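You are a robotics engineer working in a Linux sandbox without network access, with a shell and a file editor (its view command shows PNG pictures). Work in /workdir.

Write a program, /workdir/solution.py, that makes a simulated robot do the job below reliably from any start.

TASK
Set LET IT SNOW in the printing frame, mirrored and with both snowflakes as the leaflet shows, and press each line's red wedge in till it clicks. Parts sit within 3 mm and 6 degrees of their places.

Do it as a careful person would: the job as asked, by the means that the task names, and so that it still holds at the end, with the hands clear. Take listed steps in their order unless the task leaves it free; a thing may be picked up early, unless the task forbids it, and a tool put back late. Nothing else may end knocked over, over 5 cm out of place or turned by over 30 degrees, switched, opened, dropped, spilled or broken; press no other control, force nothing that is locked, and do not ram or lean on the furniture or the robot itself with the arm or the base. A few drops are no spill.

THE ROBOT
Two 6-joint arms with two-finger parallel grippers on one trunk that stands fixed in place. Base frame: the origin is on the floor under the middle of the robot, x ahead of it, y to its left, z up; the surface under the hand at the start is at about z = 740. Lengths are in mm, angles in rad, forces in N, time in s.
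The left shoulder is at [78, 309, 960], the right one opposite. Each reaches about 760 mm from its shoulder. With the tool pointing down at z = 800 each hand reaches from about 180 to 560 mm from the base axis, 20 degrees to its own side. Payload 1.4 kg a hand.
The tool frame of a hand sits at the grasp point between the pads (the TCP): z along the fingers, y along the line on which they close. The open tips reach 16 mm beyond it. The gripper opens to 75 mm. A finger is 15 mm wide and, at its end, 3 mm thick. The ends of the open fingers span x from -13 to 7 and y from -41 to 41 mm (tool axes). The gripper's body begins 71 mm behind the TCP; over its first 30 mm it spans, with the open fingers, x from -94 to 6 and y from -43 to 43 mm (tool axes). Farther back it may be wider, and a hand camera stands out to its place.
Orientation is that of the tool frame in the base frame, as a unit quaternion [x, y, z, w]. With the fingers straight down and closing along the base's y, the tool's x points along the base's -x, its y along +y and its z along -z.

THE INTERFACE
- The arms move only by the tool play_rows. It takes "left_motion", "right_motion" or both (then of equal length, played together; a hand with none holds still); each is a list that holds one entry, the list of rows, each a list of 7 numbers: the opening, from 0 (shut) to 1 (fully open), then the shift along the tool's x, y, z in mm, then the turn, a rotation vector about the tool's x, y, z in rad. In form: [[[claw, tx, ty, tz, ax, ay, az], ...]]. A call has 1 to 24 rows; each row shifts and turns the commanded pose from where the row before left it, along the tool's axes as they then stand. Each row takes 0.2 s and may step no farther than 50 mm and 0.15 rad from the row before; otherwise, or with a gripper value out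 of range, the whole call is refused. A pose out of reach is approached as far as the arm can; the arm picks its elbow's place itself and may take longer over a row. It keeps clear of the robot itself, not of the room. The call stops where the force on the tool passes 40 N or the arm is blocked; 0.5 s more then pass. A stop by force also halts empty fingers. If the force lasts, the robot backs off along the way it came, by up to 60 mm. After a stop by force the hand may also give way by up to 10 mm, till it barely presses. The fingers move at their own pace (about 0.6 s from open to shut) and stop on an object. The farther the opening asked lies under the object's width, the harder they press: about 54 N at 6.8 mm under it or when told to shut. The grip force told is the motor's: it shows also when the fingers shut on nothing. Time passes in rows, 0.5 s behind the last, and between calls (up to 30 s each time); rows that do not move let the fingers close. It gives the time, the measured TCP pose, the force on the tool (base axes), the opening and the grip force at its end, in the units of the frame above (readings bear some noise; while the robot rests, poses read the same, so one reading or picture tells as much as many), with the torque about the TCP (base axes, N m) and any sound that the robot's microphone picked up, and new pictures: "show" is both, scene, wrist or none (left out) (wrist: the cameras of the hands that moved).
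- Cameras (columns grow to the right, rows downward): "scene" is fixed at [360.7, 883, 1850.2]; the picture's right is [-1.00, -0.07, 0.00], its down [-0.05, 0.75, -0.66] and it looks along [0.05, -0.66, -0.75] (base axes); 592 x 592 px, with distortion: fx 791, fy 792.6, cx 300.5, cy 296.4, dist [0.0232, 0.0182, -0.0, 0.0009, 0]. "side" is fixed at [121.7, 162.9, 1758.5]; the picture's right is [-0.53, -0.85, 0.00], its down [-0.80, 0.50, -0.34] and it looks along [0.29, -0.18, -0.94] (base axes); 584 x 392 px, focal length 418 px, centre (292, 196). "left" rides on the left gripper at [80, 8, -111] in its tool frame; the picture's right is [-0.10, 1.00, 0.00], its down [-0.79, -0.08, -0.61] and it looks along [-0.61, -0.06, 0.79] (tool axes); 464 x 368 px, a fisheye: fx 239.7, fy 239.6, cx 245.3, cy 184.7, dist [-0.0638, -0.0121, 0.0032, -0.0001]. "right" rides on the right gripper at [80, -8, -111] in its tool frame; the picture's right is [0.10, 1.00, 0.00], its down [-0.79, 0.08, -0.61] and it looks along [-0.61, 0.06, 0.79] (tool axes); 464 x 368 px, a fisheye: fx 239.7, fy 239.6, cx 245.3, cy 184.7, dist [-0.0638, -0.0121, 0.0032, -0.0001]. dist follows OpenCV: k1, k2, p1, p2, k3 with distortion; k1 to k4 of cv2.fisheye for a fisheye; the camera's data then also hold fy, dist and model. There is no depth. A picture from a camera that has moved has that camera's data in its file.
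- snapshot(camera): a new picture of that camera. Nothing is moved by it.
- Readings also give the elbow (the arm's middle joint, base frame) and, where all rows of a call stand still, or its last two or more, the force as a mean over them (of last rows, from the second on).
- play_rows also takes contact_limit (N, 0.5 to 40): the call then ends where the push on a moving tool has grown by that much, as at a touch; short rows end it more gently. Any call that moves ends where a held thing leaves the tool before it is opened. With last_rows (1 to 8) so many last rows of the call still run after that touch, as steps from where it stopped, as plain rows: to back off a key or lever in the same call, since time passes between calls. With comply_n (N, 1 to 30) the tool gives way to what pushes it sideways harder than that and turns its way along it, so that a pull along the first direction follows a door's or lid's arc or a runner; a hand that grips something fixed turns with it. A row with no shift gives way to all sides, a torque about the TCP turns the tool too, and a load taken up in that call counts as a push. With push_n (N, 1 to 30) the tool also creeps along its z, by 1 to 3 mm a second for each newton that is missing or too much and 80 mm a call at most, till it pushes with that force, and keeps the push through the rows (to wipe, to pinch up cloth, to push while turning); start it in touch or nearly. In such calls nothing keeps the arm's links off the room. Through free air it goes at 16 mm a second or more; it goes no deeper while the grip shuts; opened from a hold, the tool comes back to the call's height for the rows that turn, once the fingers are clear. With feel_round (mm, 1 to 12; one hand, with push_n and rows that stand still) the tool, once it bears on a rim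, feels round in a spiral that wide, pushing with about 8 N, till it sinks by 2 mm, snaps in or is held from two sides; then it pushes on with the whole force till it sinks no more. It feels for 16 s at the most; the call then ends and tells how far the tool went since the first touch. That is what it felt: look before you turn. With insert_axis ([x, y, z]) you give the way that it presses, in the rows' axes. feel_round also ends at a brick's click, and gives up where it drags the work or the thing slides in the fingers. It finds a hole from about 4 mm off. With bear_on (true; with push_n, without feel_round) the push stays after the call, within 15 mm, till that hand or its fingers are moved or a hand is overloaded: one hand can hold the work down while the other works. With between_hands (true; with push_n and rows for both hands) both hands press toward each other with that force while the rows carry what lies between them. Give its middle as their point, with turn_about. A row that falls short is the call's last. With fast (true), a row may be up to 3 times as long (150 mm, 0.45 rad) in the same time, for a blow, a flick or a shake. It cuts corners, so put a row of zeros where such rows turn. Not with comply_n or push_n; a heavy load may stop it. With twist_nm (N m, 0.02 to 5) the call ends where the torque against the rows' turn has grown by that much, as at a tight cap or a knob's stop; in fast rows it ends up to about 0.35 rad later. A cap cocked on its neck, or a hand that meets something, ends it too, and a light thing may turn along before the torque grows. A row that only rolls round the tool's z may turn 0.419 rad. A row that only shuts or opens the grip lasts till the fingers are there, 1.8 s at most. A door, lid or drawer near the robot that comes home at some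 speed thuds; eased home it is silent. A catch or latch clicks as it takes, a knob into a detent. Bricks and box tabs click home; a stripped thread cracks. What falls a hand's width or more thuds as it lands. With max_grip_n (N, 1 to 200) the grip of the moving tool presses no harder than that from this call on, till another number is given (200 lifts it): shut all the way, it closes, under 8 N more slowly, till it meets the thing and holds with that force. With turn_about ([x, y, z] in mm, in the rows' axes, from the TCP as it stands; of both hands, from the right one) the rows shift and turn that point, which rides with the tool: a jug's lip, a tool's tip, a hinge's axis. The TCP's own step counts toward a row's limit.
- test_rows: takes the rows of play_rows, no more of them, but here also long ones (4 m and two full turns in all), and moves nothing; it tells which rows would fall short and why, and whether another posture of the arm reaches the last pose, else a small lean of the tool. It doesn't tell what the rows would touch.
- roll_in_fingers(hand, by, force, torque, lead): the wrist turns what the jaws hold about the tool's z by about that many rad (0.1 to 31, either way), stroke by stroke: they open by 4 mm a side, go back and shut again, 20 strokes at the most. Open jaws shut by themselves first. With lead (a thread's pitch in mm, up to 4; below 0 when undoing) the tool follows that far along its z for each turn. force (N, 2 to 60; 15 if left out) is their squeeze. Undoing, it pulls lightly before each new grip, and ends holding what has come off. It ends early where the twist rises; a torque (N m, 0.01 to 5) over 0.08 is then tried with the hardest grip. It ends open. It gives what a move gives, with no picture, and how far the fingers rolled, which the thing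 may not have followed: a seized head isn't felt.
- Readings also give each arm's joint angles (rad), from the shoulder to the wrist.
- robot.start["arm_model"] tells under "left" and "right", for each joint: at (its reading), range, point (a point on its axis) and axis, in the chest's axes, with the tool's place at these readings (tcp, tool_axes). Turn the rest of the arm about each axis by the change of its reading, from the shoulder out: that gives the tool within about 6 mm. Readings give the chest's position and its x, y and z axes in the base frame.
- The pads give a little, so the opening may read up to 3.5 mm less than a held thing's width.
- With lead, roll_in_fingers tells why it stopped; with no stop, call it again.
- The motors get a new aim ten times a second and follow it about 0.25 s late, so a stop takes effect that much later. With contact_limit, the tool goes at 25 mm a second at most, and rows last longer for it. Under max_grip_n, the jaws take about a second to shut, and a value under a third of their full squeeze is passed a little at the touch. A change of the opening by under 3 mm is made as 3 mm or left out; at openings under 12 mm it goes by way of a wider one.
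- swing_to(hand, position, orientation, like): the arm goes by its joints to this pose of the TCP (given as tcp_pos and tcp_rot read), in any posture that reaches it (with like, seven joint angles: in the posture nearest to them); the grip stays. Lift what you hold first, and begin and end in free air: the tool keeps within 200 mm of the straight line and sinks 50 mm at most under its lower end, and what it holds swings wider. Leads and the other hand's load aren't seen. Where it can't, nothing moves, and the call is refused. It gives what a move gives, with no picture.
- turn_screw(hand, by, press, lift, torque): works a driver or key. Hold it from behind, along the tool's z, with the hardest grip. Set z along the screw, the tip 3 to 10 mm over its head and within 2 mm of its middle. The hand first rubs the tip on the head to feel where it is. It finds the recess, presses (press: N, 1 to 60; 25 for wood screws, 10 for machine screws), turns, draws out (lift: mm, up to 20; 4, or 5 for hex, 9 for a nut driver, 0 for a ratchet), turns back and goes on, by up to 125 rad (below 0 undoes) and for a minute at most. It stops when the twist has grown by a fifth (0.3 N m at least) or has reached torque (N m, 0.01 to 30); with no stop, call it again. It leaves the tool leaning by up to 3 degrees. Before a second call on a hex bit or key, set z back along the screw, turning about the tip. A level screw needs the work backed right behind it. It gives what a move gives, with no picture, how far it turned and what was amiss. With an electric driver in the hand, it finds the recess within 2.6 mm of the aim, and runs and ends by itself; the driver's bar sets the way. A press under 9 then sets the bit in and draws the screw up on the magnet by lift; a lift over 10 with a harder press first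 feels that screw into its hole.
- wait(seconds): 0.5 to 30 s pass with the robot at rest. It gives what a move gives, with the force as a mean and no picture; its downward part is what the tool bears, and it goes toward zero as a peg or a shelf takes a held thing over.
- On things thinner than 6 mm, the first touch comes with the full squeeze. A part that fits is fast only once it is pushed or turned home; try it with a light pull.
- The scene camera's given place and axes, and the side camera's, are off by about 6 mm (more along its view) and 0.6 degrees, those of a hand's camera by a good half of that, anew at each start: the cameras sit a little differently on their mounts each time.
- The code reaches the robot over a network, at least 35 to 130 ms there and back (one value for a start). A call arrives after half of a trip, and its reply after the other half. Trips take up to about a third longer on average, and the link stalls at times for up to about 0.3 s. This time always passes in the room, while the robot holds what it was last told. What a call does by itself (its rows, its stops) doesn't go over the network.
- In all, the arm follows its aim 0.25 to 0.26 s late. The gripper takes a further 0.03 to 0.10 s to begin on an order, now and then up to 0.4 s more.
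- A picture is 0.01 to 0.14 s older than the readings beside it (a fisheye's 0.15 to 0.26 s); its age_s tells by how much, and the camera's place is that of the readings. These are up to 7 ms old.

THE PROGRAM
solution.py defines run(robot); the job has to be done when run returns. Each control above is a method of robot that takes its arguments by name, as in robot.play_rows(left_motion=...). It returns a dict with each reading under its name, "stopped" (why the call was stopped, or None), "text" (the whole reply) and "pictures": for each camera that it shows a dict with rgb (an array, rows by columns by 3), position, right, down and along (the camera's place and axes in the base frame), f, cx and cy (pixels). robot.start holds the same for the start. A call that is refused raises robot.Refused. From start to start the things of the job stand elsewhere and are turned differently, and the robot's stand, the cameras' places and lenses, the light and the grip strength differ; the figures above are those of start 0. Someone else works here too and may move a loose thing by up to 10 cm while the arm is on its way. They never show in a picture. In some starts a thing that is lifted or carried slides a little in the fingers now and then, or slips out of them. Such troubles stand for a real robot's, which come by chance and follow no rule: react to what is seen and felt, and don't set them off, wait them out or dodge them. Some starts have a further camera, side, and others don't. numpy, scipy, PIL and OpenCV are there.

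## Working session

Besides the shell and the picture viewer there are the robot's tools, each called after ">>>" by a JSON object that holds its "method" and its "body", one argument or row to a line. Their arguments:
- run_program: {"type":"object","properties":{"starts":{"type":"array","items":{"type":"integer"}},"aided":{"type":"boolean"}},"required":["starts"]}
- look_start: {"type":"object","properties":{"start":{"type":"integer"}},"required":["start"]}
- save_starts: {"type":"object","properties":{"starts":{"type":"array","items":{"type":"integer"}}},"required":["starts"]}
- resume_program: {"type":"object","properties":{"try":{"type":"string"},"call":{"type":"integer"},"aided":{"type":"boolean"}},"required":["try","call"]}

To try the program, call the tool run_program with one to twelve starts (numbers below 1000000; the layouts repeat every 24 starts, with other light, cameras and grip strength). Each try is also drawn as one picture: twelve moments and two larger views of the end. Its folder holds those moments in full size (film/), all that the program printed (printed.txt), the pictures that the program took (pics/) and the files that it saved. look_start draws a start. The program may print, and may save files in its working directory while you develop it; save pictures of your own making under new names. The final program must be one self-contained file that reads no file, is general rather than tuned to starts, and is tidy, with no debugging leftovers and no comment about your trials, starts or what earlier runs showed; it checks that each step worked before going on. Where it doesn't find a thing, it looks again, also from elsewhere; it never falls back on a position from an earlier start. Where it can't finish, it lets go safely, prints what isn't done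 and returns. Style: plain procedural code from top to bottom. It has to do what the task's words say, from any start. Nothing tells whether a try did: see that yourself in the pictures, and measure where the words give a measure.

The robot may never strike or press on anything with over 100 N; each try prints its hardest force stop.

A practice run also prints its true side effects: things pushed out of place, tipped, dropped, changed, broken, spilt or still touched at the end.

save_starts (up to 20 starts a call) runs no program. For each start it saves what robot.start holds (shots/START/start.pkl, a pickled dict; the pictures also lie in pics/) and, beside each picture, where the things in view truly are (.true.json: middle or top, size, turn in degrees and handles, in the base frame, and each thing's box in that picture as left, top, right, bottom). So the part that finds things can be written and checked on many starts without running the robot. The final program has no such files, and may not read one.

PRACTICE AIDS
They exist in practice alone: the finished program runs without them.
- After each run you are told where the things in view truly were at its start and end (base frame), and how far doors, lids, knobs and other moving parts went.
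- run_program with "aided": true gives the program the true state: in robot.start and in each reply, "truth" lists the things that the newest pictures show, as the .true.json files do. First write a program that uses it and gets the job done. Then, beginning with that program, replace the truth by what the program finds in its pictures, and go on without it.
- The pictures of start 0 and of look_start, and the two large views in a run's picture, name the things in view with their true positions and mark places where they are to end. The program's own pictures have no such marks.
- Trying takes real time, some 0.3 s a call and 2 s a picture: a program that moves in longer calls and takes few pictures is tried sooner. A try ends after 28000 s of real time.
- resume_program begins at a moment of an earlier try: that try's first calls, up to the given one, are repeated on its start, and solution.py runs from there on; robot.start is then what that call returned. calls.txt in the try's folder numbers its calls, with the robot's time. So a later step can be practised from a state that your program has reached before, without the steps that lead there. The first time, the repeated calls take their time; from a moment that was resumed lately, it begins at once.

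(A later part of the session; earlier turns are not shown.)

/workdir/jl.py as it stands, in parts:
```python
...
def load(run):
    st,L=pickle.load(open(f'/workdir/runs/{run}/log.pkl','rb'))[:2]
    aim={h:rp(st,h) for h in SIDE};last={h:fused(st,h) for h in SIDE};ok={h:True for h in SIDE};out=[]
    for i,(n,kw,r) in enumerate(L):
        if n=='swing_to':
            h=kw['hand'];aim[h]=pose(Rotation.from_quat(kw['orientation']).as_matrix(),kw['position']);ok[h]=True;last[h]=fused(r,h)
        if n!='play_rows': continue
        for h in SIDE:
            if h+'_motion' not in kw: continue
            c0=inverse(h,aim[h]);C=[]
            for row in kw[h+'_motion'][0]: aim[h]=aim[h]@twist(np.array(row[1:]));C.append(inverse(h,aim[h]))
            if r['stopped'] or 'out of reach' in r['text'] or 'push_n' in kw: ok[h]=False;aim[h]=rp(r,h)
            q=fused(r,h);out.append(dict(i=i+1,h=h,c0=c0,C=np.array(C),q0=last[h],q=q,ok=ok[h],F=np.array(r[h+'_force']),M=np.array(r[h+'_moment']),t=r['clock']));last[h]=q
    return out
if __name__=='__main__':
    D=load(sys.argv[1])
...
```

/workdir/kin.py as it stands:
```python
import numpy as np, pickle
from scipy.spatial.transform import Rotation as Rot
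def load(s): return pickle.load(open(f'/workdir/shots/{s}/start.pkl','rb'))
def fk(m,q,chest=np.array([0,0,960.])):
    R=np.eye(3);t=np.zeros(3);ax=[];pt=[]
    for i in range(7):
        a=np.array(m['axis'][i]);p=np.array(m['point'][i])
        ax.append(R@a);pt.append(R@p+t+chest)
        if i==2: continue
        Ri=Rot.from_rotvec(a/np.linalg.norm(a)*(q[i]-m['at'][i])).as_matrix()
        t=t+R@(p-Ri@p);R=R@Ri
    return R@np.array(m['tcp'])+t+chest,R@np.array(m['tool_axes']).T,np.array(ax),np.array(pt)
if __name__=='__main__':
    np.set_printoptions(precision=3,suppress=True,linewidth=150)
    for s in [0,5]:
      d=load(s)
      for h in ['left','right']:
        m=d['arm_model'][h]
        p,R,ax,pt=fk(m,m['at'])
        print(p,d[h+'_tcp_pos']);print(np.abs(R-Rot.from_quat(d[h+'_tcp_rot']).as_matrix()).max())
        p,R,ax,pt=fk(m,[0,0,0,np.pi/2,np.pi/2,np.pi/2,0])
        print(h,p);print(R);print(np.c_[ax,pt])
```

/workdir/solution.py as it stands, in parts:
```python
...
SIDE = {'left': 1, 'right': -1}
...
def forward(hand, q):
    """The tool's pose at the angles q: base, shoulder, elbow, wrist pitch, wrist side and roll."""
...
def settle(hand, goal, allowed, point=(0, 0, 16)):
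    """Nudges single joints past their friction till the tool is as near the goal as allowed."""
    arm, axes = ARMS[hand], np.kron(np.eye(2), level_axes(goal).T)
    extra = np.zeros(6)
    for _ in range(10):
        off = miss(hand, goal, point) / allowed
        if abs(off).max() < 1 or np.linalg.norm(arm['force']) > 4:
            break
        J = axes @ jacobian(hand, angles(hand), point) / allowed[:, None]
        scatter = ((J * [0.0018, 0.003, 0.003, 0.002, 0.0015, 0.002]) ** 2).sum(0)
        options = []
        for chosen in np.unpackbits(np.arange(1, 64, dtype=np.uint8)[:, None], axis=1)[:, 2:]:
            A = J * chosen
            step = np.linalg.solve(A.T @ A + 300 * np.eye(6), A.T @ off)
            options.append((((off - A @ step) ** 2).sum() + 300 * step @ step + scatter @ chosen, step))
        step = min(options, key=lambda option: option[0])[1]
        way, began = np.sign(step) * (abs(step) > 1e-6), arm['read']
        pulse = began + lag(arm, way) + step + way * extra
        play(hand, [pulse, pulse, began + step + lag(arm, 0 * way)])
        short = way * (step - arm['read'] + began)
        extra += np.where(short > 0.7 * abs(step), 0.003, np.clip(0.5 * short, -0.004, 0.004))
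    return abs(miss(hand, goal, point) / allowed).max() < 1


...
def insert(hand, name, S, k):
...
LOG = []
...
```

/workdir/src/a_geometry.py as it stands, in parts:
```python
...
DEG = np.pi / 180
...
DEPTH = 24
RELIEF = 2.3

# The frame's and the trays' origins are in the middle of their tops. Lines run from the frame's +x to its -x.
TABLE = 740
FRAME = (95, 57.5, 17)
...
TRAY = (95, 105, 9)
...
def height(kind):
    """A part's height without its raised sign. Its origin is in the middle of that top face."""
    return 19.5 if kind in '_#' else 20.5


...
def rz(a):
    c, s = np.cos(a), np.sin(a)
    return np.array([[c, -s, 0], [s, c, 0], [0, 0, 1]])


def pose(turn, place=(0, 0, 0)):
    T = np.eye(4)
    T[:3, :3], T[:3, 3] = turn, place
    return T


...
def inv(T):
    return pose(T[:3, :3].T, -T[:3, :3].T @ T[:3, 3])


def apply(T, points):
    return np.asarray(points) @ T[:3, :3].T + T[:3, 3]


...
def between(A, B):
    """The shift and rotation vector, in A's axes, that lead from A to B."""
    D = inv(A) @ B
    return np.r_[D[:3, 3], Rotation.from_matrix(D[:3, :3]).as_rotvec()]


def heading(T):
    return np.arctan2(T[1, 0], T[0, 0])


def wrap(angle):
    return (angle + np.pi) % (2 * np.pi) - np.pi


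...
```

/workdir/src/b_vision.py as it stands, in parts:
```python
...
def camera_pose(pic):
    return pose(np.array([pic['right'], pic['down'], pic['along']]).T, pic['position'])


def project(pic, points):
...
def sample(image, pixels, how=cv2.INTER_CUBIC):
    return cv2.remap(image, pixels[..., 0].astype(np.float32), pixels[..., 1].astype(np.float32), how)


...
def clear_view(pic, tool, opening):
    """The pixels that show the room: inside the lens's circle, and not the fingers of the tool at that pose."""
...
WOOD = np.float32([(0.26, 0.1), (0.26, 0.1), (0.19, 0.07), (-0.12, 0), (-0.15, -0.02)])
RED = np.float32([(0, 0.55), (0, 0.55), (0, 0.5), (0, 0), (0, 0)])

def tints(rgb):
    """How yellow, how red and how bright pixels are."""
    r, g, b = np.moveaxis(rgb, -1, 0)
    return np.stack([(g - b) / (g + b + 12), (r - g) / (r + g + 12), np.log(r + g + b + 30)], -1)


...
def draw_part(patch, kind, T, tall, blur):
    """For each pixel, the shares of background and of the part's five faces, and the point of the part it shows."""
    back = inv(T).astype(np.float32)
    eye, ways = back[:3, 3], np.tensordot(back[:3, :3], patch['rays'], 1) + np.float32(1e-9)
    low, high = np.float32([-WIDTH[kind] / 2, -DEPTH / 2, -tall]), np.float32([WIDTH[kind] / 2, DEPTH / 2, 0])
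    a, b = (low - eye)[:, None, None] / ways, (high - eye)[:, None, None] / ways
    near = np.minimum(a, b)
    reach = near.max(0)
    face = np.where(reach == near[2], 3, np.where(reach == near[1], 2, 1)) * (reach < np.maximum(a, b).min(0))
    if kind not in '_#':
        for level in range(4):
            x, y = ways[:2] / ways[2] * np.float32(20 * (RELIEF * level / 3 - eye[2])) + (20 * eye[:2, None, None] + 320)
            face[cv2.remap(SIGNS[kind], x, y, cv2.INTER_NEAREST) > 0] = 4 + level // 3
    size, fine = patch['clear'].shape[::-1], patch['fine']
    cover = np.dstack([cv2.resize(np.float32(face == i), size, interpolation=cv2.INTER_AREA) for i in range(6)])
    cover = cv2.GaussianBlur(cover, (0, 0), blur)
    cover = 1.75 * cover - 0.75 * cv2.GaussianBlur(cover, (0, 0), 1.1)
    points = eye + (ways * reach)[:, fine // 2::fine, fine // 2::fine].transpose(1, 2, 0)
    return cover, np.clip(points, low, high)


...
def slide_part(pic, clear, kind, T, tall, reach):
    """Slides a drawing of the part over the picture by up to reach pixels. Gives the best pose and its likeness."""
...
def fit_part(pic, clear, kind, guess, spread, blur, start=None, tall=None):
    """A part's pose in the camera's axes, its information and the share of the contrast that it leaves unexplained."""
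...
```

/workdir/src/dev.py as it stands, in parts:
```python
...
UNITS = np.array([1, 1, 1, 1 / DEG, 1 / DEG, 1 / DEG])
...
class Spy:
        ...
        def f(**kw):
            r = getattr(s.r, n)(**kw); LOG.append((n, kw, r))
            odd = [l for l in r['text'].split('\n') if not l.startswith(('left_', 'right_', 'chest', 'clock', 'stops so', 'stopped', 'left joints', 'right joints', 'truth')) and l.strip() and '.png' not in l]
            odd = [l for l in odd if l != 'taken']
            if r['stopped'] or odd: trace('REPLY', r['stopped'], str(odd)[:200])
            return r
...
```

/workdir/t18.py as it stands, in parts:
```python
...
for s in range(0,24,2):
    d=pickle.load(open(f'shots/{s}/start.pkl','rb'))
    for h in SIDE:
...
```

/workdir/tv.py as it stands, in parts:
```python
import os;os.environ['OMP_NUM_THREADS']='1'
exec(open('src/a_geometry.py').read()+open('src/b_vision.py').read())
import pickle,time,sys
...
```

View /workdir/v/a.png

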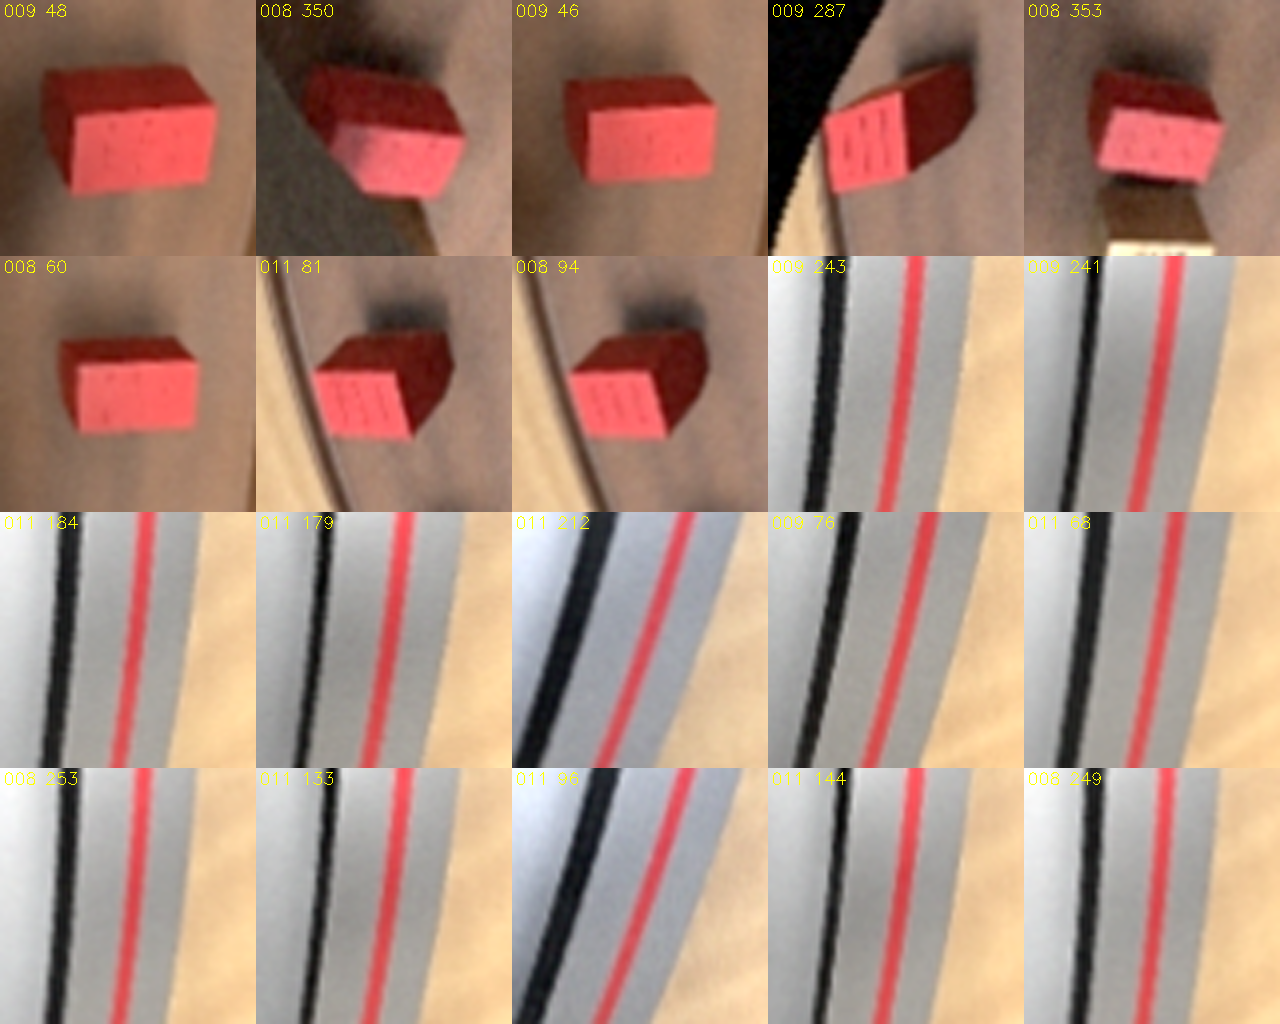

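```bash
cd /workdir && python - <<'E'
s=open('src/b_vision.py').read()
old=s[s.index("    a, b = (low - eye)[:, None, None] / ways"):s.index("    if kind not in '_#':\n        for level")]
new='''    a, b = (low - eye)[:, None, None] / ways, (high - eye)[:, None, None] / ways
    near, far = np.minimum(a, b), np.maximum(a, b).min(0)
    reach = near.max(0)
    face = np.where(reach == near[2], 3, np.where(reach == near[1], 2, 1))
    for side in (-1, 1) * (kind == '#'):
        normal = np.float32([side * TAPER[1], 0, -TAPER[0]])
        toward = np.tensordot(normal, ways, 1)
        cut = (normal @ np.float32([side * high[0], 0, TAPER[1] - height(kind)] - eye)) / toward
        face[(toward < 0) & (cut > reach)] = 4
        reach, far = np.where(toward < 0, np.maximum(reach, cut), reach), np.where(toward > 0, np.minimum(far, cut), far)
    face *= reach < far
'''
s=s.replace(old,new).replace("RED = np.float32([(0, 0.55), (0, 0.55), (0, 0.5), (0, 0), (0, 0)])","RED = np.float32([(0, 0.55), (0, 0.55), (0, 0.5), (0, 0.55), (0, 0)])")
open('src/b_vision.py','w').write(s)
s=open('src/a_geometry.py').read()
s=s.replace("RELIEF = 2.3\n","RELIEF = 2.3\n# A wedge's foot is so much narrower on each side, and tapers over that height.\nTAPER = (3, 8)\n")
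open('src/a_geometry.py','w').write(s)
E
cat > tw.py <<'E'
from tv import *
import tv
C=[]
for run,ids in (('011_start2',(81,77,51,23,21,229,223,197)),('009_start2',(287,48,46,253))):
    st,L,CS=pickle.load(open(f'runs/{run}/log.pkl','rb'))
    for i in ids:
        ref=[c for c in CS if c['n']==i and c['what']=='loose']
        if not ref: continue
        ref=ref[0];pic=ref['pic'];hand=[k for k in L[i-1][2]['pictures']][0];T0=ref['fit'][0] if ref['fit'] else ref['guess']
        cam=camera_pose(pic);tr=[t for t in st['truth'] if 'block' in t['name'] or 'wedge' in t['name']]
        me=min(tr,key=lambda t:np.linalg.norm(np.array(t['centre'])-(cam@T0)[:3,3]));W=lambda t,h:pose(rz(t['yaw']*DEG),(*t['centre'][:2],744+h))
        w=min([t for t in tr if 'wedge' in t['name']],key=lambda t:np.linalg.norm(np.array(t['centre'])-me['centre']))
        G=ref['guess']@inv(W(me,height(ref['kind'])))@W(w,19.5);cl=clear_view(pic,inv(ref['mount']),44)
        sp=np.diag(np.array([3,3,3,.7*DEG,.7*DEG,2*DEG])**2);S,lk=slide_part(pic,cl,'#',G,19.5,12)
        if lk>.55: C.append(dict(pic=pic,cl=cl,guess=G,spread=sp,start=S,blur=ref['blur'],kind='#',tall=19.5,n=i))
print([c['n'] for c in C])
def total(t):
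    tv.TAPER=t;return [fit_part(c['pic'],c['cl'],'#',c['guess'],c['spread'],c['blur'],c['start']) for c in C]
for w in (1.5,2.25,3,3.75,4.5):
    print(w,[(h,round(np.mean([np.log(f[2]) for f in total((w,h))]),3)) for h in (4,6,8,10,13,19)])
E
time python tw.py
```

```text
[81, 77, 51, 21, 229, 223, 197, 287, 48, 46, 253]
1.5 [(4, np.float64(-3.631)), (6, np.float64(-3.712)), (8, np.float64(-3.676)), (10, np.float64(-3.652)), (13, np.float64(-3.572)), (19, np.float64(-3.488))]
2.25 [(4, np.float64(-3.702)), (6, np.float64(-3.803)), (8, np.float64(-3.777)), (10, np.float64(-3.702)), (13, np.float64(-3.585)), (19, np.float64(-3.476))]
3 [(4, np.float64(-3.725)), (6, np.float64(-3.809)), (8, np.float64(-3.763)), (10, np.float64(-3.652)), (13, np.float64(-3.508)), (19, np.float64(-3.378))]
3.75 [(4, np.float64(-3.711)), (6, np.float64(-3.761)), (8, np.float64(-3.633)), (10, np.float64(-3.529)), (13, np.float64(-3.386)), (19, np.float64(-3.199))]
4.5 [(4, np.float64(-3.688)), (6, np.float64(-3.697)), (8, np.float64(-3.534)), (10, np.float64(-3.383)), (13, np.float64(-3.245)), (19, np.float64(-3.071))]<string>:449: RuntimeWarning: divide by zero encountered in divide

real	0m14.427s
user	0m12.986s
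sys	0m0.834s
```

```bash
cd /workdir && sed -i 's/^TAPER = .*/TAPER = (2.6, 6)/' src/a_geometry.py && sed -i 's/toward = np.tensordot(normal, ways, 1)/toward = np.tensordot(normal, ways, 1) + np.float32(1e-9)/' src/b_vision.py && python - <<'E'
import re
s=open('tw.py').read();s=s[:s.index('for w in')]+"""
for c,f in zip(C,total((2.6,6))): print(c['n'],round(f[2],3),between(c['guess'],f[0])*UNITS)
"""
exec(s)
import sys;sys.argv=['']
from jl import *
for d in load('011_start2'):
    if 119<=d['i']<=150: print(d['i'],'cmd',(d['C'][0]-d['q0'])*1e3,'moved',(d['q']-d['q0'])*1e3,d['F'])
print(d['q'])
E
```

```text
[81, 77, 51, 21, 229, 223, 197, 287, 48, 46, 253]
81 0.029 [-1.08 -2.38  0.14  0.88  0.05  1.32]
77 0.015 [ 2.17  0.32 -2.67  0.53 -0.9   0.36]
51 0.012 [-0.13 -0.59  0.14 -0.27  0.39  1.44]
21 0.026 [ 0.51 -0.09 -0.6  -0.27 -1.3   0.18]
229 0.079 [-0.41 -0.82  0.13 -0.09 -0.29  0.84]
223 0.036 [ 2.43 -0.33 -1.08 -0.1  -0.87  0.4 ]
197 0.027 [ 0.31 -1.06  1.62  0.92 -0.53  1.54]
287 0.023 [-5.6  -2.67 -0.15 -0.01 -0.99  1.08]
48 0.011 [-0.79 -0.83 -0.35 -0.38  0.7   0.9 ]
46 0.012 [-2.31 -2.49 -1.   -0.47  0.88  0.52]
253 0.019 [-1.1  -4.41  1.69  0.08 -1.17  0.39]
119 cmd [-12.6  34.6  26.1 -50.8 -21.4   0.8] moved [ -1.8  25.1  23.6 -53.6   0.    0. ] [-0.8  0.  -0.8]
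120 cmd [-15.   -1.4   0.4  26.3   2.    1. ] moved [-0.3  0.2 -0.2  8.3 -0.4 -0. ] [-2.2  0.6  0.3]
121 cmd [-17.6  -1.4   0.4 -34.1   2.    1. ] moved [-2.8 -0.2 -0.3 -2.1  0.5  0.2] [ 0.4 -1.1  0.5]
123 cmd [  0.3  -1.4  23.3 -41.   27.6  20.5] moved [-0.7  0.4  0.1 -3.4  1.3  0.3] [-1.5  0.8  0.3]
124 cmd [ 0.3 -1.4  0.4 -4.4 29.4 23.9] moved [ 0.2  0.7 -0.7  1.5  1.9  8.1] [-1.9  0.2 -0.2]
125 cmd [  0.3  -1.4   0.4  -4.4  29.1 -20.5] moved [ 0.6 -0.3 -0.2  0.2  1.8 -1.5] [-0.3  0.3 -1.1]
126 cmd [  0.3  -1.4   0.4  -4.4   2.  -21.3] moved [ 0.8 -1.   0.9 -1.1 -0.3 -5.1] [-1.   1.  -1.1]
127 cmd [  0.3  -1.4  26.5 -41.1   2.    1. ] moved [ 0.2 -0.3  2.9 -2.5  0.1  0.3] [ 1.6 -1.6  0. ]
128 cmd [  0.3  -1.4   0.4  -4.4 -23.2   1. ] moved [-0.5  0.   0.3  2.1 -0.4 -0.3] [-0.7  0.1 -1.1]
129 cmd [  0.3  -1.4   0.4 -39.    2.    1. ] moved [ 0.7  0.1 -0.2 -7.3  0.  -0.1] [ 0.4  0.  -0.6]
130 cmd [ 0.3 -1.4  0.4 30.4  2.   1. ] moved [ 0.7 -0.3  0.4  2.1  0.5  0.2] [-0.1  0.3 -0.5]
131 cmd [ 0.3 -1.4  0.4 29.7  2.   1. ] moved [-0.1  0.  -0.2  3.2  0.2 -0. ] [-0.9  1.1 -0.4]
132 cmd [  0.3  -1.4   0.4  -4.4 -24.1   1. ] moved [-0.3 -0.   0.1 -1.5 -0.1  0.1] [-0.3 -0.7  0.1]
134 cmd [  0.3  -1.4   0.4  32.7 -25.4   1. ] moved [-0.5  0.4  0.1  6.7 -1.6 -0.4] [-0.6  0.3 -0.5]
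135 cmd [  0.3  -1.4   0.4  27.7 -25.6   1. ] moved [ 0.2 -0.4 -0.2  8.7 -0.4  0.2] [-0.9  0.5 -0.5]
136 cmd [  0.3  -1.4   0.4 -36.1 -28.4   1. ] moved [ 0.6 -0.   0.1 -5.  -3.5 -0.1] [ 0.7 -1.5  0.7]
137 cmd [  0.3  -1.4   0.4  -4.4 -27.    1. ] moved [ 0.1  0.1  0.1  0.2 -1.5 -0. ] [ 0.1 -0.7  0.4]
138 cmd [  0.3  -1.4   0.4  -4.4 -25.7   1. ] moved [-0.4  0.   0.  -0.  -0.1  0.1] [ 0.5 -1.2 -0.4]
139 cmd [ 0.3 -1.4  0.4 -4.4 29.5  1. ] moved [-0.  -0.1 -0.3  1.2  1.9 -0. ] [-0.5 -0.3 -0.8]
140 cmd [  0.3  -1.4   0.4 -33.    2.    1. ] moved [-0.3 -0.  -0.1 -0.1  0.  -0.3] [-0.3 -1.1  0.7]
141 cmd [  0.3  -1.4   0.4 -35.9   2.    1. ] moved [ 0.5 -0.2  0.  -8.7 -0.4  0.4] [ 0.3  0.3 -0.5]
142 cmd [ 0.3 -1.4  0.4 27.7  2.   1. ] moved [ 0.1  0.4  0.3  8.9  0.5 -0.2] [-1.   0.6 -0.1]
143 cmd [  0.3  -1.4   0.4 -31.4   2.    1. ] moved [-0.1  0.4 -1.5 -0.1  0.2  0. ] [0.2 0.4 0. ]
145 cmd [-14.1 -63.1  81.6 -97.9  33.3  19.6] moved [ -1.8 -16.   52.1 -55.9   4.8   3. ] [ 2.3 -1.2  3.8]
146 cmd [ 19.6 -38.   38.9 -57.   40.4 -21.9] moved [ 10.5  -5.5  14.1 -10.2   8.4  -6.4] [-0.6 -4.4  0.3]
148 cmd [ 20.6  33.4  28.8 -44.4  93.8 -27.1] moved [-42.4  11.9 -22.3  16.4  94.7  39.4] [-0.9 -2.8  3.1]
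149 cmd [ -9.4  44.5  35.1 -57.3  74.  -20.2] moved [-15.5  13.   -3.9 -39.2  34.7  11.1] [-0.2 -1.3  1.6]
[-0.3  0.1  2.   1.   0.   0.1]
```

```bash
cd /workdir && cat > replay.py <<'E'
import sys,pickle,os
def replay(run,src=None,edit=lambda s:s):
    st,L=pickle.load(open(f'/workdir/runs/{run}/log.pkl','rb'))[:2];g={}
    exec(edit(open(src or f'/workdir/runs/{run}/solution.py').read()),g)
    class R:
        start=st;Refused=KeyError;i=0
        def __getattr__(s,n):
            def f(**kw):
                if s.i>=min(len(L),g.get('STOP',1e9)): raise SystemExit('end of log')
                e=L[s.i];s.i+=1
                if e[0]!=n: raise SystemExit(f'diverged at {s.i}')
                return e[2]
            return f
    os.makedirs('/workdir/runs/replay',exist_ok=True);os.chdir('/workdir/runs/replay')
    try: g['run'](R())
    except SystemExit as e: print(e)
    os.chdir('/workdir');return g
if __name__=='__main__': replay(sys.argv[1],'/workdir/solution.py')
E
python - <<'E'
import sys;sys.path.insert(0,'/workdir')
from replay import *
g=replay('011_start2',edit=lambda s:s.replace("        if abs(off).max() < 1 or","        if 118<len(LOG)<146: print(len(LOG),off,arm['play'])\n        if abs(off).max() < 1 or")+"\nSTOP=146")
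print(g['STATE']['mean'][:27]*1000)
E
```

```text
119 [-0.69 -1.1  -0.42 -0.04  0.16 -0.63] [-1.  1.  1. -1. -1.  1.]
120 [ 0.56 -1.1  -0.6  -0.06 -0.18 -0.59] [-1.    1.    0.96  0.39 -1.    0.99]
121 [ 0.3  -0.31 -0.62 -0.06 -0.08 -0.21] [-1.    0.97  0.92  0.04 -0.92  1.  ]
122 [-0.2   0.26 -0.87  0.07 -1.44  0.52] [-1.    0.97  0.92  0.04 -0.92  1.  ]
123 [-0.66  0.41 -0.68  0.05 -1.32  0.58] [-1.    1.    0.94 -0.53 -0.7   1.  ]
124 [-0.42  0.45 -0.64 -0.02 -1.44 -0.6 ] [-0.96  1.    0.83 -0.27 -0.37  1.  ]
125 [-0.5   0.2  -0.71 -0.07 -1.41 -0.48] [-0.86  0.95  0.8  -0.25 -0.07  0.75]
126 [-0.68 -0.   -0.8  -0.05 -1.33  0.04] [-0.74  0.79  0.94 -0.43 -0.11 -0.11]
127 [-0.46 -0.07 -0.47 -0.06 -1.34 -0.02] [-0.7   0.74  1.   -0.84 -0.09 -0.05]
128 [-0.06 -0.01 -0.49 -0.06 -1.44  0.06] [-0.79  0.75  1.   -0.48 -0.16 -0.1 ]
129 [-1.33  0.01 -0.28 -0.02 -1.11  0.01] [-0.68  0.78  0.96 -1.   -0.16 -0.11]
130 [-0.97 -0.17 -0.35 -0.04 -1.2  -0.07] [-0.57  0.73  1.   -0.64 -0.08 -0.09]
131 [-0.51 -0.21 -0.45 -0.06 -1.33 -0.06] [-0.58  0.74  0.97 -0.11 -0.05 -0.09]
133 [-2.1  -0.48 -0.03 -0.12 -0.96 -0.04] [-0.63  0.73  0.98 -0.35 -0.07 -0.07]
134 [-0.97 -0.41 -0.13 -0.11 -1.26  0.05] [-0.72  0.8   0.99  0.76 -0.33 -0.13]
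135 [ 0.46 -0.55 -0.51 -0.15 -1.65 -0.01] [-0.69  0.74  0.96  1.   -0.4  -0.09]
136 [-0.3  -0.34 -0.39 -0.02 -1.45 -0.05] [-0.59  0.73  0.98  0.17 -0.98 -0.11]
137 [-0.22 -0.17 -0.38  0.06 -1.47 -0.06] [-0.58  0.76  1.    0.21 -1.   -0.11]
138 [-0.21 -0.09 -0.39  0.07 -1.48 -0.04] [-0.65  0.76  1.    0.2  -1.   -0.09]
139 [-0.1  -0.22 -0.46  0.01 -1.51 -0.04] [-0.65  0.75  0.94  0.4  -0.68 -0.09]
140 [-0.12 -0.18 -0.47  0.01 -1.5   0.02] [-0.69  0.75  0.93  0.39 -0.67 -0.15]
141 [-1.53 -0.08 -0.28  0.07 -1.12 -0.07] [-0.61  0.72  0.93 -1.   -0.74 -0.08]
142 [-0.05 -0.28 -0.41  0.01 -1.52 -0.07] [-0.6   0.79  0.99  0.48 -0.66 -0.11]
calls 146 cpu 12
end of log
[    3.51     3.26     5.49     3.     -11.66   -43.53    -0.08     0.73     1.14     0.38     0.19    -1.65     2.43     1.11     1.72     0.47     2.92     0.91     0.       0.11     1.65    -0.55
    -0.64     0.    1806.01   215.98 -1245.  ]
```

```bash
cd /workdir && python - <<'E'
import sys;sys.argv=['']
from jl import *
np.set_printoptions(precision=2)
st,L=pickle.load(open('runs/009_start2/log.pkl','rb'))[:2]
for d in load('009_start2'):
    if 139<=d['i']<=142:
        print(d['i'],d['h'],'q',d['q'],forward('right',d['q'])[:3,3])
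        for c in d['C']: print('   ',c,forward('right',c)[:3,3])
r=L[141][2];print(r['left_tcp_pos'],r['left_elbow'],r['right_elbow']);print([l for l in r['text'].split('\n') if 'reach' in l])
for h in SIDE: print([(j['range']) for j in st['arm_model'][h]['joints']] if 'joints' in st['arm_model'][h] else st['arm_model'][h].keys())
E
ls kin.py t1*.py >/dev/null; grep -l test_rows *.py runs/*/solution.py
```

```text
139 right q [ 0.82  0.61  1.76  0.61 -0.18 -1.42] [337.33  15.4  800.96]
    [ 0.83  0.68  1.76  0.6  -0.13 -1.41] [318.96  15.9  772.81]
    [ 0.83  0.68  1.76  0.6  -0.13 -1.41] [318.96  15.9  772.81]
    [ 0.82  0.63  1.76  0.61 -0.17 -1.42] [332.87  13.78 790.83]
140 right q [ 0.82  0.61  1.75  0.62 -0.18 -1.43] [337.12  15.51 800.79]
    [ 0.86  0.68  1.76  0.64 -0.17 -1.46] [310.86  11.34 772.01]
    [ 0.86  0.68  1.76  0.64 -0.17 -1.46] [310.86  11.34 772.01]
    [ 0.82  0.63  1.76  0.61 -0.18 -1.43] [332.58  13.92 790.97]
142 right q [ 0.99  0.59  1.8   0.57 -0.48 -1.51] [320.83  29.4  803.14]
    [ 0.91  0.61  1.8   0.56 -0.28 -1.48] [317.94  26.32 789.73]
    [ 1.    0.61  1.83  0.53 -0.39 -1.53] [303.31  38.72 788.49]
    [ 1.09  0.62  1.84  0.52 -0.5  -1.59] [288.67  51.12 787.25]
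    [ 1.09  0.62  1.84  0.52 -0.5  -1.59] [288.67  51.12 787.25]
    [ 1.01  0.61  1.83  0.54 -0.47 -1.56] [310.25  33.16 790.33]
    [ 0.93  0.61  1.8   0.58 -0.43 -1.54] [331.83  15.2  793.41]
[290.5, 380.2, 900.7] [106.0, 316.0, 1222.0] [151.0, -159.9, 1179.0]
["right hand out of reach, approached as far as the arm can: row 3 (row 3: the arm would meet the robot's body; short by 16.0 mm and 0.087 rad)"]
dict_keys(['at', 'range', 'point', 'axis', 'slides', 'tcp', 'tool_axes'])
dict_keys(['at', 'range', 'point', 'axis', 'slides', 'tcp', 'tool_axes'])
body.py
runs/007_start2/solution.py
```

```bash
cd /workdir && sed -n 20,45p body.py; head -c 1500 runs/007_start2/printed.txt; python - <<'E'
import json,glob,numpy as np
for s in range(24):
    T={}
    for f in glob.glob(f'shots/{s}/pics/*.true.json'):
        for t in json.load(open(f))['things']: T[(t['name'],tuple(t['centre']))]=t
    P=[t for t in T.values() if 'block' in t['name'] or 'wedge' in t['name']]
    f=[t for t in T.values() if 'frame' in t['name']][0]
    L=[t for t in P if t['name'] in('letter e block',)];R=[t for t in P if t['name']=='letter s block']
    print(s,'F',f['centre'][:2],f['yaw'],'E',L and L[0]['centre'][:2],'S',R and R[0]['centre'][:2],len(P),end=' || ')
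E
```

```text
        go(h,down([*c,880],0),tag='view',show='wrist',hold=1)
        for dx,dy,yaw,tilt in[(0,-30,0,10),(0,40,0,10),(60,40,0,15),(60,-30,0,15),(120,-30,0,22),(120,40,0,22),(60,0,0,40),(120,0,0,40),(0,60,80,10),(60,60,80,10),(-60,60,80,10),(-50,-50,-70,10),(0,-50,-70,10),(60,-50,-70,10)]:
            go(h,down([c[0]+dx,c[1]+dy,812],yaw,tilt),tag='view',show='wrist',hold=1)
        go(h,down([300,c[1],900],0),tag='up')
    go('right',down([330,-100,880],80,75),tag='m')
    go('left',down([330,130,840],0),tag='m',claw=.3)
    go('right',down([330,-20,900],90,75),tag='finger',show='wrist',hold=1)
    go('right',down([330,30,900],90,70),tag='finger',show='wrist',hold=1)
    h='left';T=down([330,200,860],10);r=robot.swing_to(hand=h,position=[330,200,860],orientation=[float(x) for x in Rot.from_matrix(T[:3,:3]).as_quat()]);print(r['text'][:300]);cmd[h]=T
    DB=np.array([9,-30,18,28,20,19])/1000;q=ik(h,T)
    r=play(h,[fk(h,q+DB*(1.5-i/9)*(-1)**i) for i in range(10) for _ in range(2)]+[T],fast=True);print(ik(h,tcp(r,h))-q)
    for tp in([200,300,800],[240,300,780],[240,200,780],[200,130,780]):
        rows=[[1]+rel(cmd[h],down(tp,0))]
        print(tp,robot.test_rows(left_motion=[rows]))
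    pickle.dump(log,open('log.pkl','wb'))
clock: 102.7
left_tcp_pos: [332.7, 196.5, 856.1]
left_tcp_rot: [-0.094, 0.996, -0.005, -0.005]
left_force: [2.3, -1.2, 0.6]
left_moment: [-0.04, 0.0, 0.04]
left_width: 22.5
left_gripper_force: 0.0
left_joint angles: [0.286, 0.333, 0.0, 1.946, 0.869, 1.559, 0.475]
left_elbow: [162.1, 269.9, 1210.2]
r
[ 0.00056391  0.00429646  0.00328429 -0.00126328 -0.00032539 -0.00084136]
[200, 300, 800] {'stopped': None, 'text': "left hand would fall short: row 1 (row 1: the arm would meet the robot's body; short by 30.0 mm and 0.035 rad; no clear posture reaches the last pose from here; it does with the tool turned by [-0.262, 0.0, 0.0] rad about the base axes)", 'left hand would fall short': "row 1 (row 1: the arm would meet the robot's body; short by 30.0 mm and 0.035 rad; no clear posture reaches the last pose from here; it does with the tool turned by [-0.262, 0.0, 0.0] rad about the base axes)", 'truth': [{'name': 'printing frame', 'centre': [356.0, 23.0, 748.0], 'size': [190.0, 115.0, 17.0], 'yaw': 143.0, 'tilt': 0, 'foot_top_z': [740.0, 757.0]}, {'name': 'letter l block', 'centre': [454.0, -167.0, 756.0], 'size': [16.0, 24.0, 23.0], 'yaw': -98.0, 'tilt': 0, 'foot_top_z': [744.0, 767.0]}, {'name': 'letter e block', 'centre': [420.0, 280.0, 756.0], 'size': [17.0, 24.0, 23.0], 'yaw': 75.0, 'tilt': 0, 'foot_top_z': [744.0, 767.0]}, {'name': 'letter t block', 'centre': [380.0, -273.0, 756.0], 'size': [18.0, 24.0, 23.0], 'yaw': -95.0, 'tilt': 0, 'foot_top_z': [744.0, 767.0]}, {'name': 'bla0 F [549.0, 32.0] 3.0 E [527.0, 266.0] S [523.0, -211.0] 14 || 1 F [485.0, -47.0] -4.0 E [570.0, 145.0] S [633.0, -339.0] 14 || 2 F [356.0, 23.0] 143.0 E [420.0, 280.0] S [513.0, -229.0] 14 || 3 F [436.0, -10.0] -17.0 E [374.0, 217.0] S [486.0, -304.0] 14 ||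 4 F [498.0, -335.0] 33.0 E [698.0, -142.0] S [351.0, -539.0] 14 || 5 F [488.0, 20.0] 78.0 E [487.0, 294.0] S [499.0, -206.0] 14 || 6 F [393.0, -16.0] -169.0 E [448.0, 275.0] S [523.0, -256.0] 14 || 7 F [430.0, 50.0] -176.0 E [443.0, 328.0] S [485.0, -173.0] 14 || 8 F [553.0, -20.0] -12.0 E [535.0, 228.0] S [639.0, -312.0] 14 || 9 F [396.0, 77.0] 104.0 E [501.0, 331.0] S [594.0, -196.0] 14 || 10 F [520.0, 28.0] 37.0 E [523.0, 266.0] S [561.0, -239.0] 14 || 11 F [384.0, -220.0] 105.0 E [620.0, -88.0] S [325.0, -492.0] 15 || 12 F [506.0, 14.0] 105.0 E [461.0, 273.0] S [517.0, -254.0] 14 || 13 F [403.0, -232.0] -172.0 E [680.0, -158.0] S [313.0, -518.0] 14 || 14 F [464.0, 62.0] 57.0 E [442.0, 302.0] S [458.0, -196.0] 14 || 15 F [490.0, 27.0] 89.0 E [574.0, 289.0] S [557.0, -244.0] 14 || 16 F [566.0, -56.0] -180.0 E [449.0, 148.0] S [540.0, -273.0] 14 || 17 F [303.0, -25.0] -172.0 E [369.0, 257.0] S [485.0, -260.0] 14 || 18 F [373.0, -8.0] -22.0 E [347.0, 210.0] S [372.0, -284.0] 14 || 19 F [396.0, -56.0] -177.0 E [368.0, 158.0] S [490.0, -279.0] 14 || 20 F [472.0, -23.0] -145.0 E [409.0, 234.0] S [533.0, -244.0] 14 || 21 F [413.0, -26.0] -4.0 E [343.0, 211.0] S [443.0, -239.0] 14 || 22 F [646.0, 35.0] -26.0 E [575.0, 288.0] S [602.0, -186.0] 14 || 23 F [357.0, -60.0] 177.0 E [416.0, 159.0] S [477.0, -357.0] 14 || 
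```

```bash
cd /workdir && cat > ts.py <<'E'
import os;os.environ['OMP_NUM_THREADS']='1'
exec(open('src/a_geometry.py').read()+open('src/b_vision.py').read())
import pickle,json,glob,time,sys
np.set_printoptions(precision=2,suppress=True,linewidth=170)
def start(s): return pickle.load(open(f'shots/{s}/start.pkl','rb'))
def truth(s):
    T={}
    for f in glob.glob(f'shots/{s}/pics/*.true.json'):
        for t in json.load(open(f))['things']: T[(t['name'],tuple(t['centre']))]=t
    return list(T.values())
if __name__=='__main__':
    ims=[]
    for s in range(24):
        pic=start(s)['pictures']['scene'];x,y=np.meshgrid(np.arange(900,130,-5.),np.arange(650,-750,-5.),indexing='ij')
        P=apply(inv(camera_pose(pic)),np.stack([x,y,0*x+750],-1));im=sample(pic['rgb'],project(pic,P));cv2.putText(im,str(s),(3,14),0,.5,(0,255,255));ims.append(im)
    cv2.imwrite('v/a.png',np.vstack([np.hstack(ims[i:i+4]) for i in range(0,24,4)])[...,::-1])
E
python ts.py
```

```text
(no output)
```

View /workdir/v/a.png

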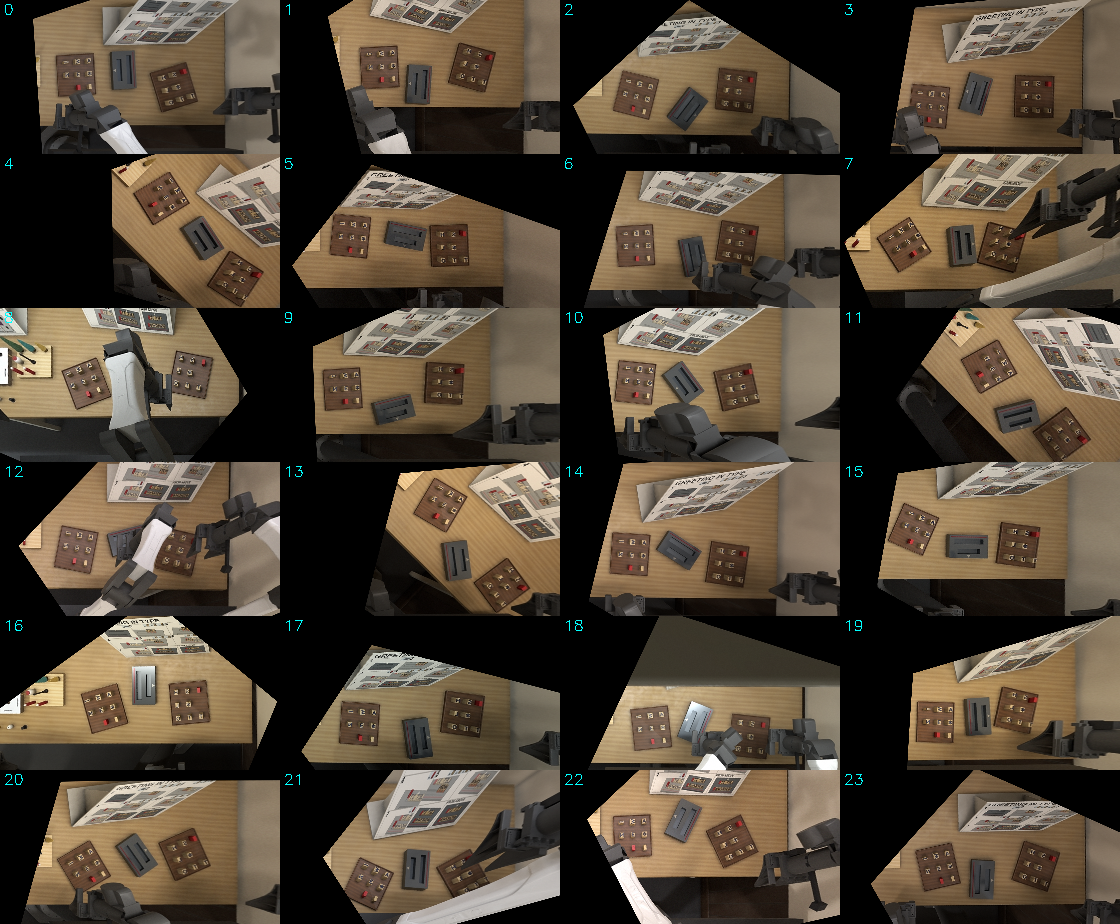

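```bash
cd /workdir && cat > src/b2_search.py <<'E'


# ---------------------------------------------------------------- searching pictures, seen from above

def from_above(pic, camera, clear, middle, size, pitch):
    """The level square of size x size cells around middle as the camera sees it, and the cells that it shows."""
    cells = (np.indices((size, size))[::-1].transpose(1, 2, 0) - size // 2) * pitch
    points = apply(inv(camera), np.dstack([cells, np.zeros((size, size))]) + middle)
    ahead = points[..., 2] > 0.4 * np.linalg.norm(points, axis=2)
    pixels = np.where(ahead[..., None], project(pic, points), -9)
    shown = sample(clear, pixels, cv2.INTER_NEAREST) > 0
    return sample(pic['rgb'].astype(np.float32), pixels, cv2.INTER_LINEAR), shown


def turned(image, turn):
    middle = (len(image) - 1) / 2
    return cv2.warpAffine(image, cv2.getRotationMatrix2D((middle, middle), -turn / DEG, 1), image.shape[:2])


def peaks(scores, middle, pitch, apart, least):
    """The best places in a stack of score maps, at least apart mm from each other: (score, layer, position)."""
    best, found = scores.max(0), []
    while best.max() > least and len(found) < 14:
        v, u = np.unravel_index(best.argmax(), best.shape)
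        found.append((float(best[v, u]), int(scores[:, v, u].argmax()),
                      middle + np.array([u - len(best) // 2, v - len(best) // 2, 0]) * pitch))
        cv2.circle(best, (int(u), int(v)), int(apart / pitch), -1, -1)
    return found


def find_plates(pic, camera, clear, kind):
    """Where the grey frame or brown trays seem to lie on the yellow table: (score, pose), best first."""
    half_x, half_y, tall = FRAME if kind == 'frame' else TRAY
    middle, pitch = np.array([450.0, -50, TABLE + tall]), 4
    rgb, shown = from_above(pic, camera, clear, middle, 351, pitch)
    tint = tints(cv2.GaussianBlur(rgb, (0, 0), 0.8))
    wood = shown & (tint[..., 0] > np.percentile(tint[shown, 0], 75)) if shown.any() else shown
    if not wood.any():
        return []
    yellow, red, bright = np.moveaxis(tint - np.median(tint[wood], 0), -1, 0)
    if kind == 'frame':
        like = np.minimum(-yellow / 0.06 - 1, -red / 0.03 - 0.6)
    else:
        like = np.minimum(np.minimum(-yellow / 0.03 - 0.5, red / 0.02), -bright / 0.2 - 0.5)
    like = np.float32(np.where(shown, np.clip(like, 0, 1), 0.3))
    y, x = abs(np.mgrid[-42:43, -42:43]) * pitch
    outside = np.maximum(x - half_x, y - half_y)
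    inner, ring = np.float32(outside < 0), np.float32((outside > 2) & (outside < 22))
    shape = inner / inner.sum() - ring / ring.sum()
    turns = np.arange(45) * 4 * DEG
    scores = np.array([cv2.filter2D(like, -1, turned(shape, turn)) for turn in turns])
    return [(score, pose(rz(turns[i]), place)) for score, i, place in peaks(scores, middle, pitch, 120, 0.3)]
E
cat > ts2.py <<'E'
from ts import *
exec(open('src/b2_search.py').read())
for s in range(24):
    st=start(s);tr=truth(s);out=f'{s:2d}'
    F=[t for t in tr if 'frame' in t['name']][0]
    E=[t for t in tr if t['name']=='letter e block'][0];R=min([t for t in tr if 'snow' in t['name']],key=lambda t:t['centre'][1])
    for cam in ('scene','left','right'):
        pic=st['pictures'][cam];C=camera_pose(pic)
        if cam=='scene': cl=np.ones(pic['rgb'].shape[:2],np.uint8)
        else: cl=clear_view(pic,inv(C)@pose(Rotation.from_quat(st[cam+'_tcp_rot']).as_matrix(),st[cam+'_tcp_pos']),75)
        out+=' | '+cam[0]
        for kind,want in (('frame',[F]),('tray',[E,R])):
            for sc,T in find_plates(pic,C,cl,kind)[:3]:
                d=min(np.linalg.norm(T[:2,3]-w['centre'][:2]) for w in want)
                out+=f' {kind[0]}{sc:.2f}'+(f'({d:.0f}'+(f",{wrap(2*(heading(T)-F['yaw']*DEG))/2/DEG:.0f}" if kind=='frame' else '')+')' if d<60 else 'X')
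    print(out)
E
time python ts2.py
```

```text
 0 | s f0.86(6,1) f0.65X f0.45X t0.41(5) t0.34X | l f0.52X f0.51X f0.47(44,9) | r f0.54X f0.52X f0.44(27,-3) t0.34(42) t0.34(21)
 1 | s f0.87(9,0) f0.55X f0.52X t0.44X t0.42X t0.36(15) | l f0.80(25,4) f0.42X f0.39X | r f0.52(9,4) f0.48X f0.40X t0.38X t0.36(9) t0.35(5)
 2 | s f0.87(5,1) f0.46X f0.45X t0.37(8) t0.33(9) | l f0.71(11,1) f0.60X f0.50X t0.31(53) | r f0.81(23,1) f0.48X f0.46X t0.41(31) t0.36(6)
 3 | s f0.86(12,1) f0.68X f0.48X t0.32X t0.31(23) | l f0.77X f0.67X t0.46(33) | r f0.69(20,9) f0.33X t0.37(26) t0.32(18)
 4 | s f0.86(25,-1) f0.68X f0.46X t0.49(23) t0.37(36) | l f0.52X f0.47X f0.35X | r f0.85(12,-5) f0.49X f0.40X t0.30(11)
 5 | s f0.87(8,2) f0.44X f0.44X t0.33(5) | l f0.59X f0.56(32,6) f0.47X t0.40X | r f0.57(6,6) f0.52X f0.44X t0.30(35)
 6 | s f0.78(4,1) f0.55X f0.53X | l f0.79(16,1) f0.59X f0.33X | r f0.83(8,-3) f0.42X f0.31X
 7 | s f0.85(13,0) f0.66X f0.48X t0.33(7) | l f0.79(11,0) f0.39X f0.34X t0.45(27) | r f0.81(8,-4) f0.53X f0.35X
 8 | s f0.82X f0.66X f0.53X t0.66(14) t0.45(8) | l f0.72(43,0) f0.42X f0.38X t0.31(27) t0.31X | r f0.45X f0.43X f0.41X t0.41X t0.38(31) t0.38(32)
 9 | s f0.87(13,0) f0.52X f0.48X t0.32X t0.31X t0.31(8) | l f0.78(19,0) f0.52X f0.52X t0.31X | r f0.82(19,-4) f0.53X f0.44X t0.39(24)
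10 | s f0.77(17,-1) f0.51X f0.40X | l f0.68(56,3) f0.54X f0.50X | r f0.58(28,3) f0.50X f0.46X t0.42(9)
11 | s f0.82(26,-1) f0.64X f0.55X t0.45X t0.43(15) t0.42X | l f0.48(39,-5) f0.39X f0.37X t0.32(24) | r f0.85(23,-1) f0.47X f0.47X
12 | s f0.63X f0.48X f0.47X t0.34(4) | l f0.57(9,-5) f0.54X f0.49X | r f0.65(36,3) f0.47X f0.42X t0.47(14) t0.33X
13 | s f0.86(7,0) f0.55X f0.49X t0.51X t0.46(10) t0.35(9) | l f0.55(37,4) f0.45X f0.37X | r f0.84(11,-4) f0.45X f0.42X t0.49(11)
14 | s f0.88(2,-1) f0.69X f0.49X t0.42X t0.38(0) | l f0.83(16,3) f0.49X f0.47X t0.34(9) | r f0.82(2,-5) f0.35X f0.30X t0.39(14)
15 | s f0.87(12,-1) f0.56X f0.55X t0.54X t0.53(11) t0.45X | l f0.73(53,-5) f0.51X f0.40X t0.32X | r f0.50X f0.47(5,-5) f0.44X t0.51(17) t0.30X
16 | s f0.87(16,0) f0.50X f0.50X t0.76(16) t0.39(21) | l f0.62(8,-4) f0.57X f0.50X t0.43(6) | r f0.61X f0.47X f0.44X t0.50(22) t0.46(10) t0.34X
17 | s f0.87(13,0) f0.44X f0.43X t0.37(8) | l f0.83(13,0) f0.66X f0.51X | r f0.81(13,-4) f0.43X f0.36X
18 | s f0.72(10,-6) f0.49X f0.44X t0.34X | l f0.82(9,2) f0.60X f0.44X t0.37(16) | r f0.74(6,6) f0.56X f0.50X t0.40(12)
19 | s f0.85(22,1) f0.58X f0.47X t0.41(16) t0.30(32) | l f0.72(10,1) f0.58X f0.38X t0.45(21) | r f0.70(15,-3) f0.51X f0.38X t0.39(13) t0.38(40)
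20 | s f0.87(7,1) f0.68X f0.44X t0.51(6) | l f0.77(31,5) f0.52X f0.44X t0.41(15) | r f0.77(30,5) f0.59X f0.46X t0.44(9) t0.43(45)
21 | s f0.87(11,0) f0.67X f0.52X t0.49(9) | l f0.82(12,4) f0.60X f0.40X | r f0.74(12,-4) f0.49X f0.43X t0.40(6)
22 | s f0.85(3,2) f0.58X f0.55X t0.47X t0.46X t0.42(7) | l f0.47X f0.35X f0.32X | r f0.61X f0.39X f0.33X t0.47X t0.41(22) t0.40(44)
23 | s f0.86(6,3) f0.66X f0.44X t0.56(4) t0.39X t0.31X | l f0.81(8,-1) f0.67X f0.47X t0.48(9) | r f0.88(15,-1) f0.43X f0.39X t0.34(17) t0.33(18)
real	0m24.248s
user	0m23.213s
sys	0m1.164s
```

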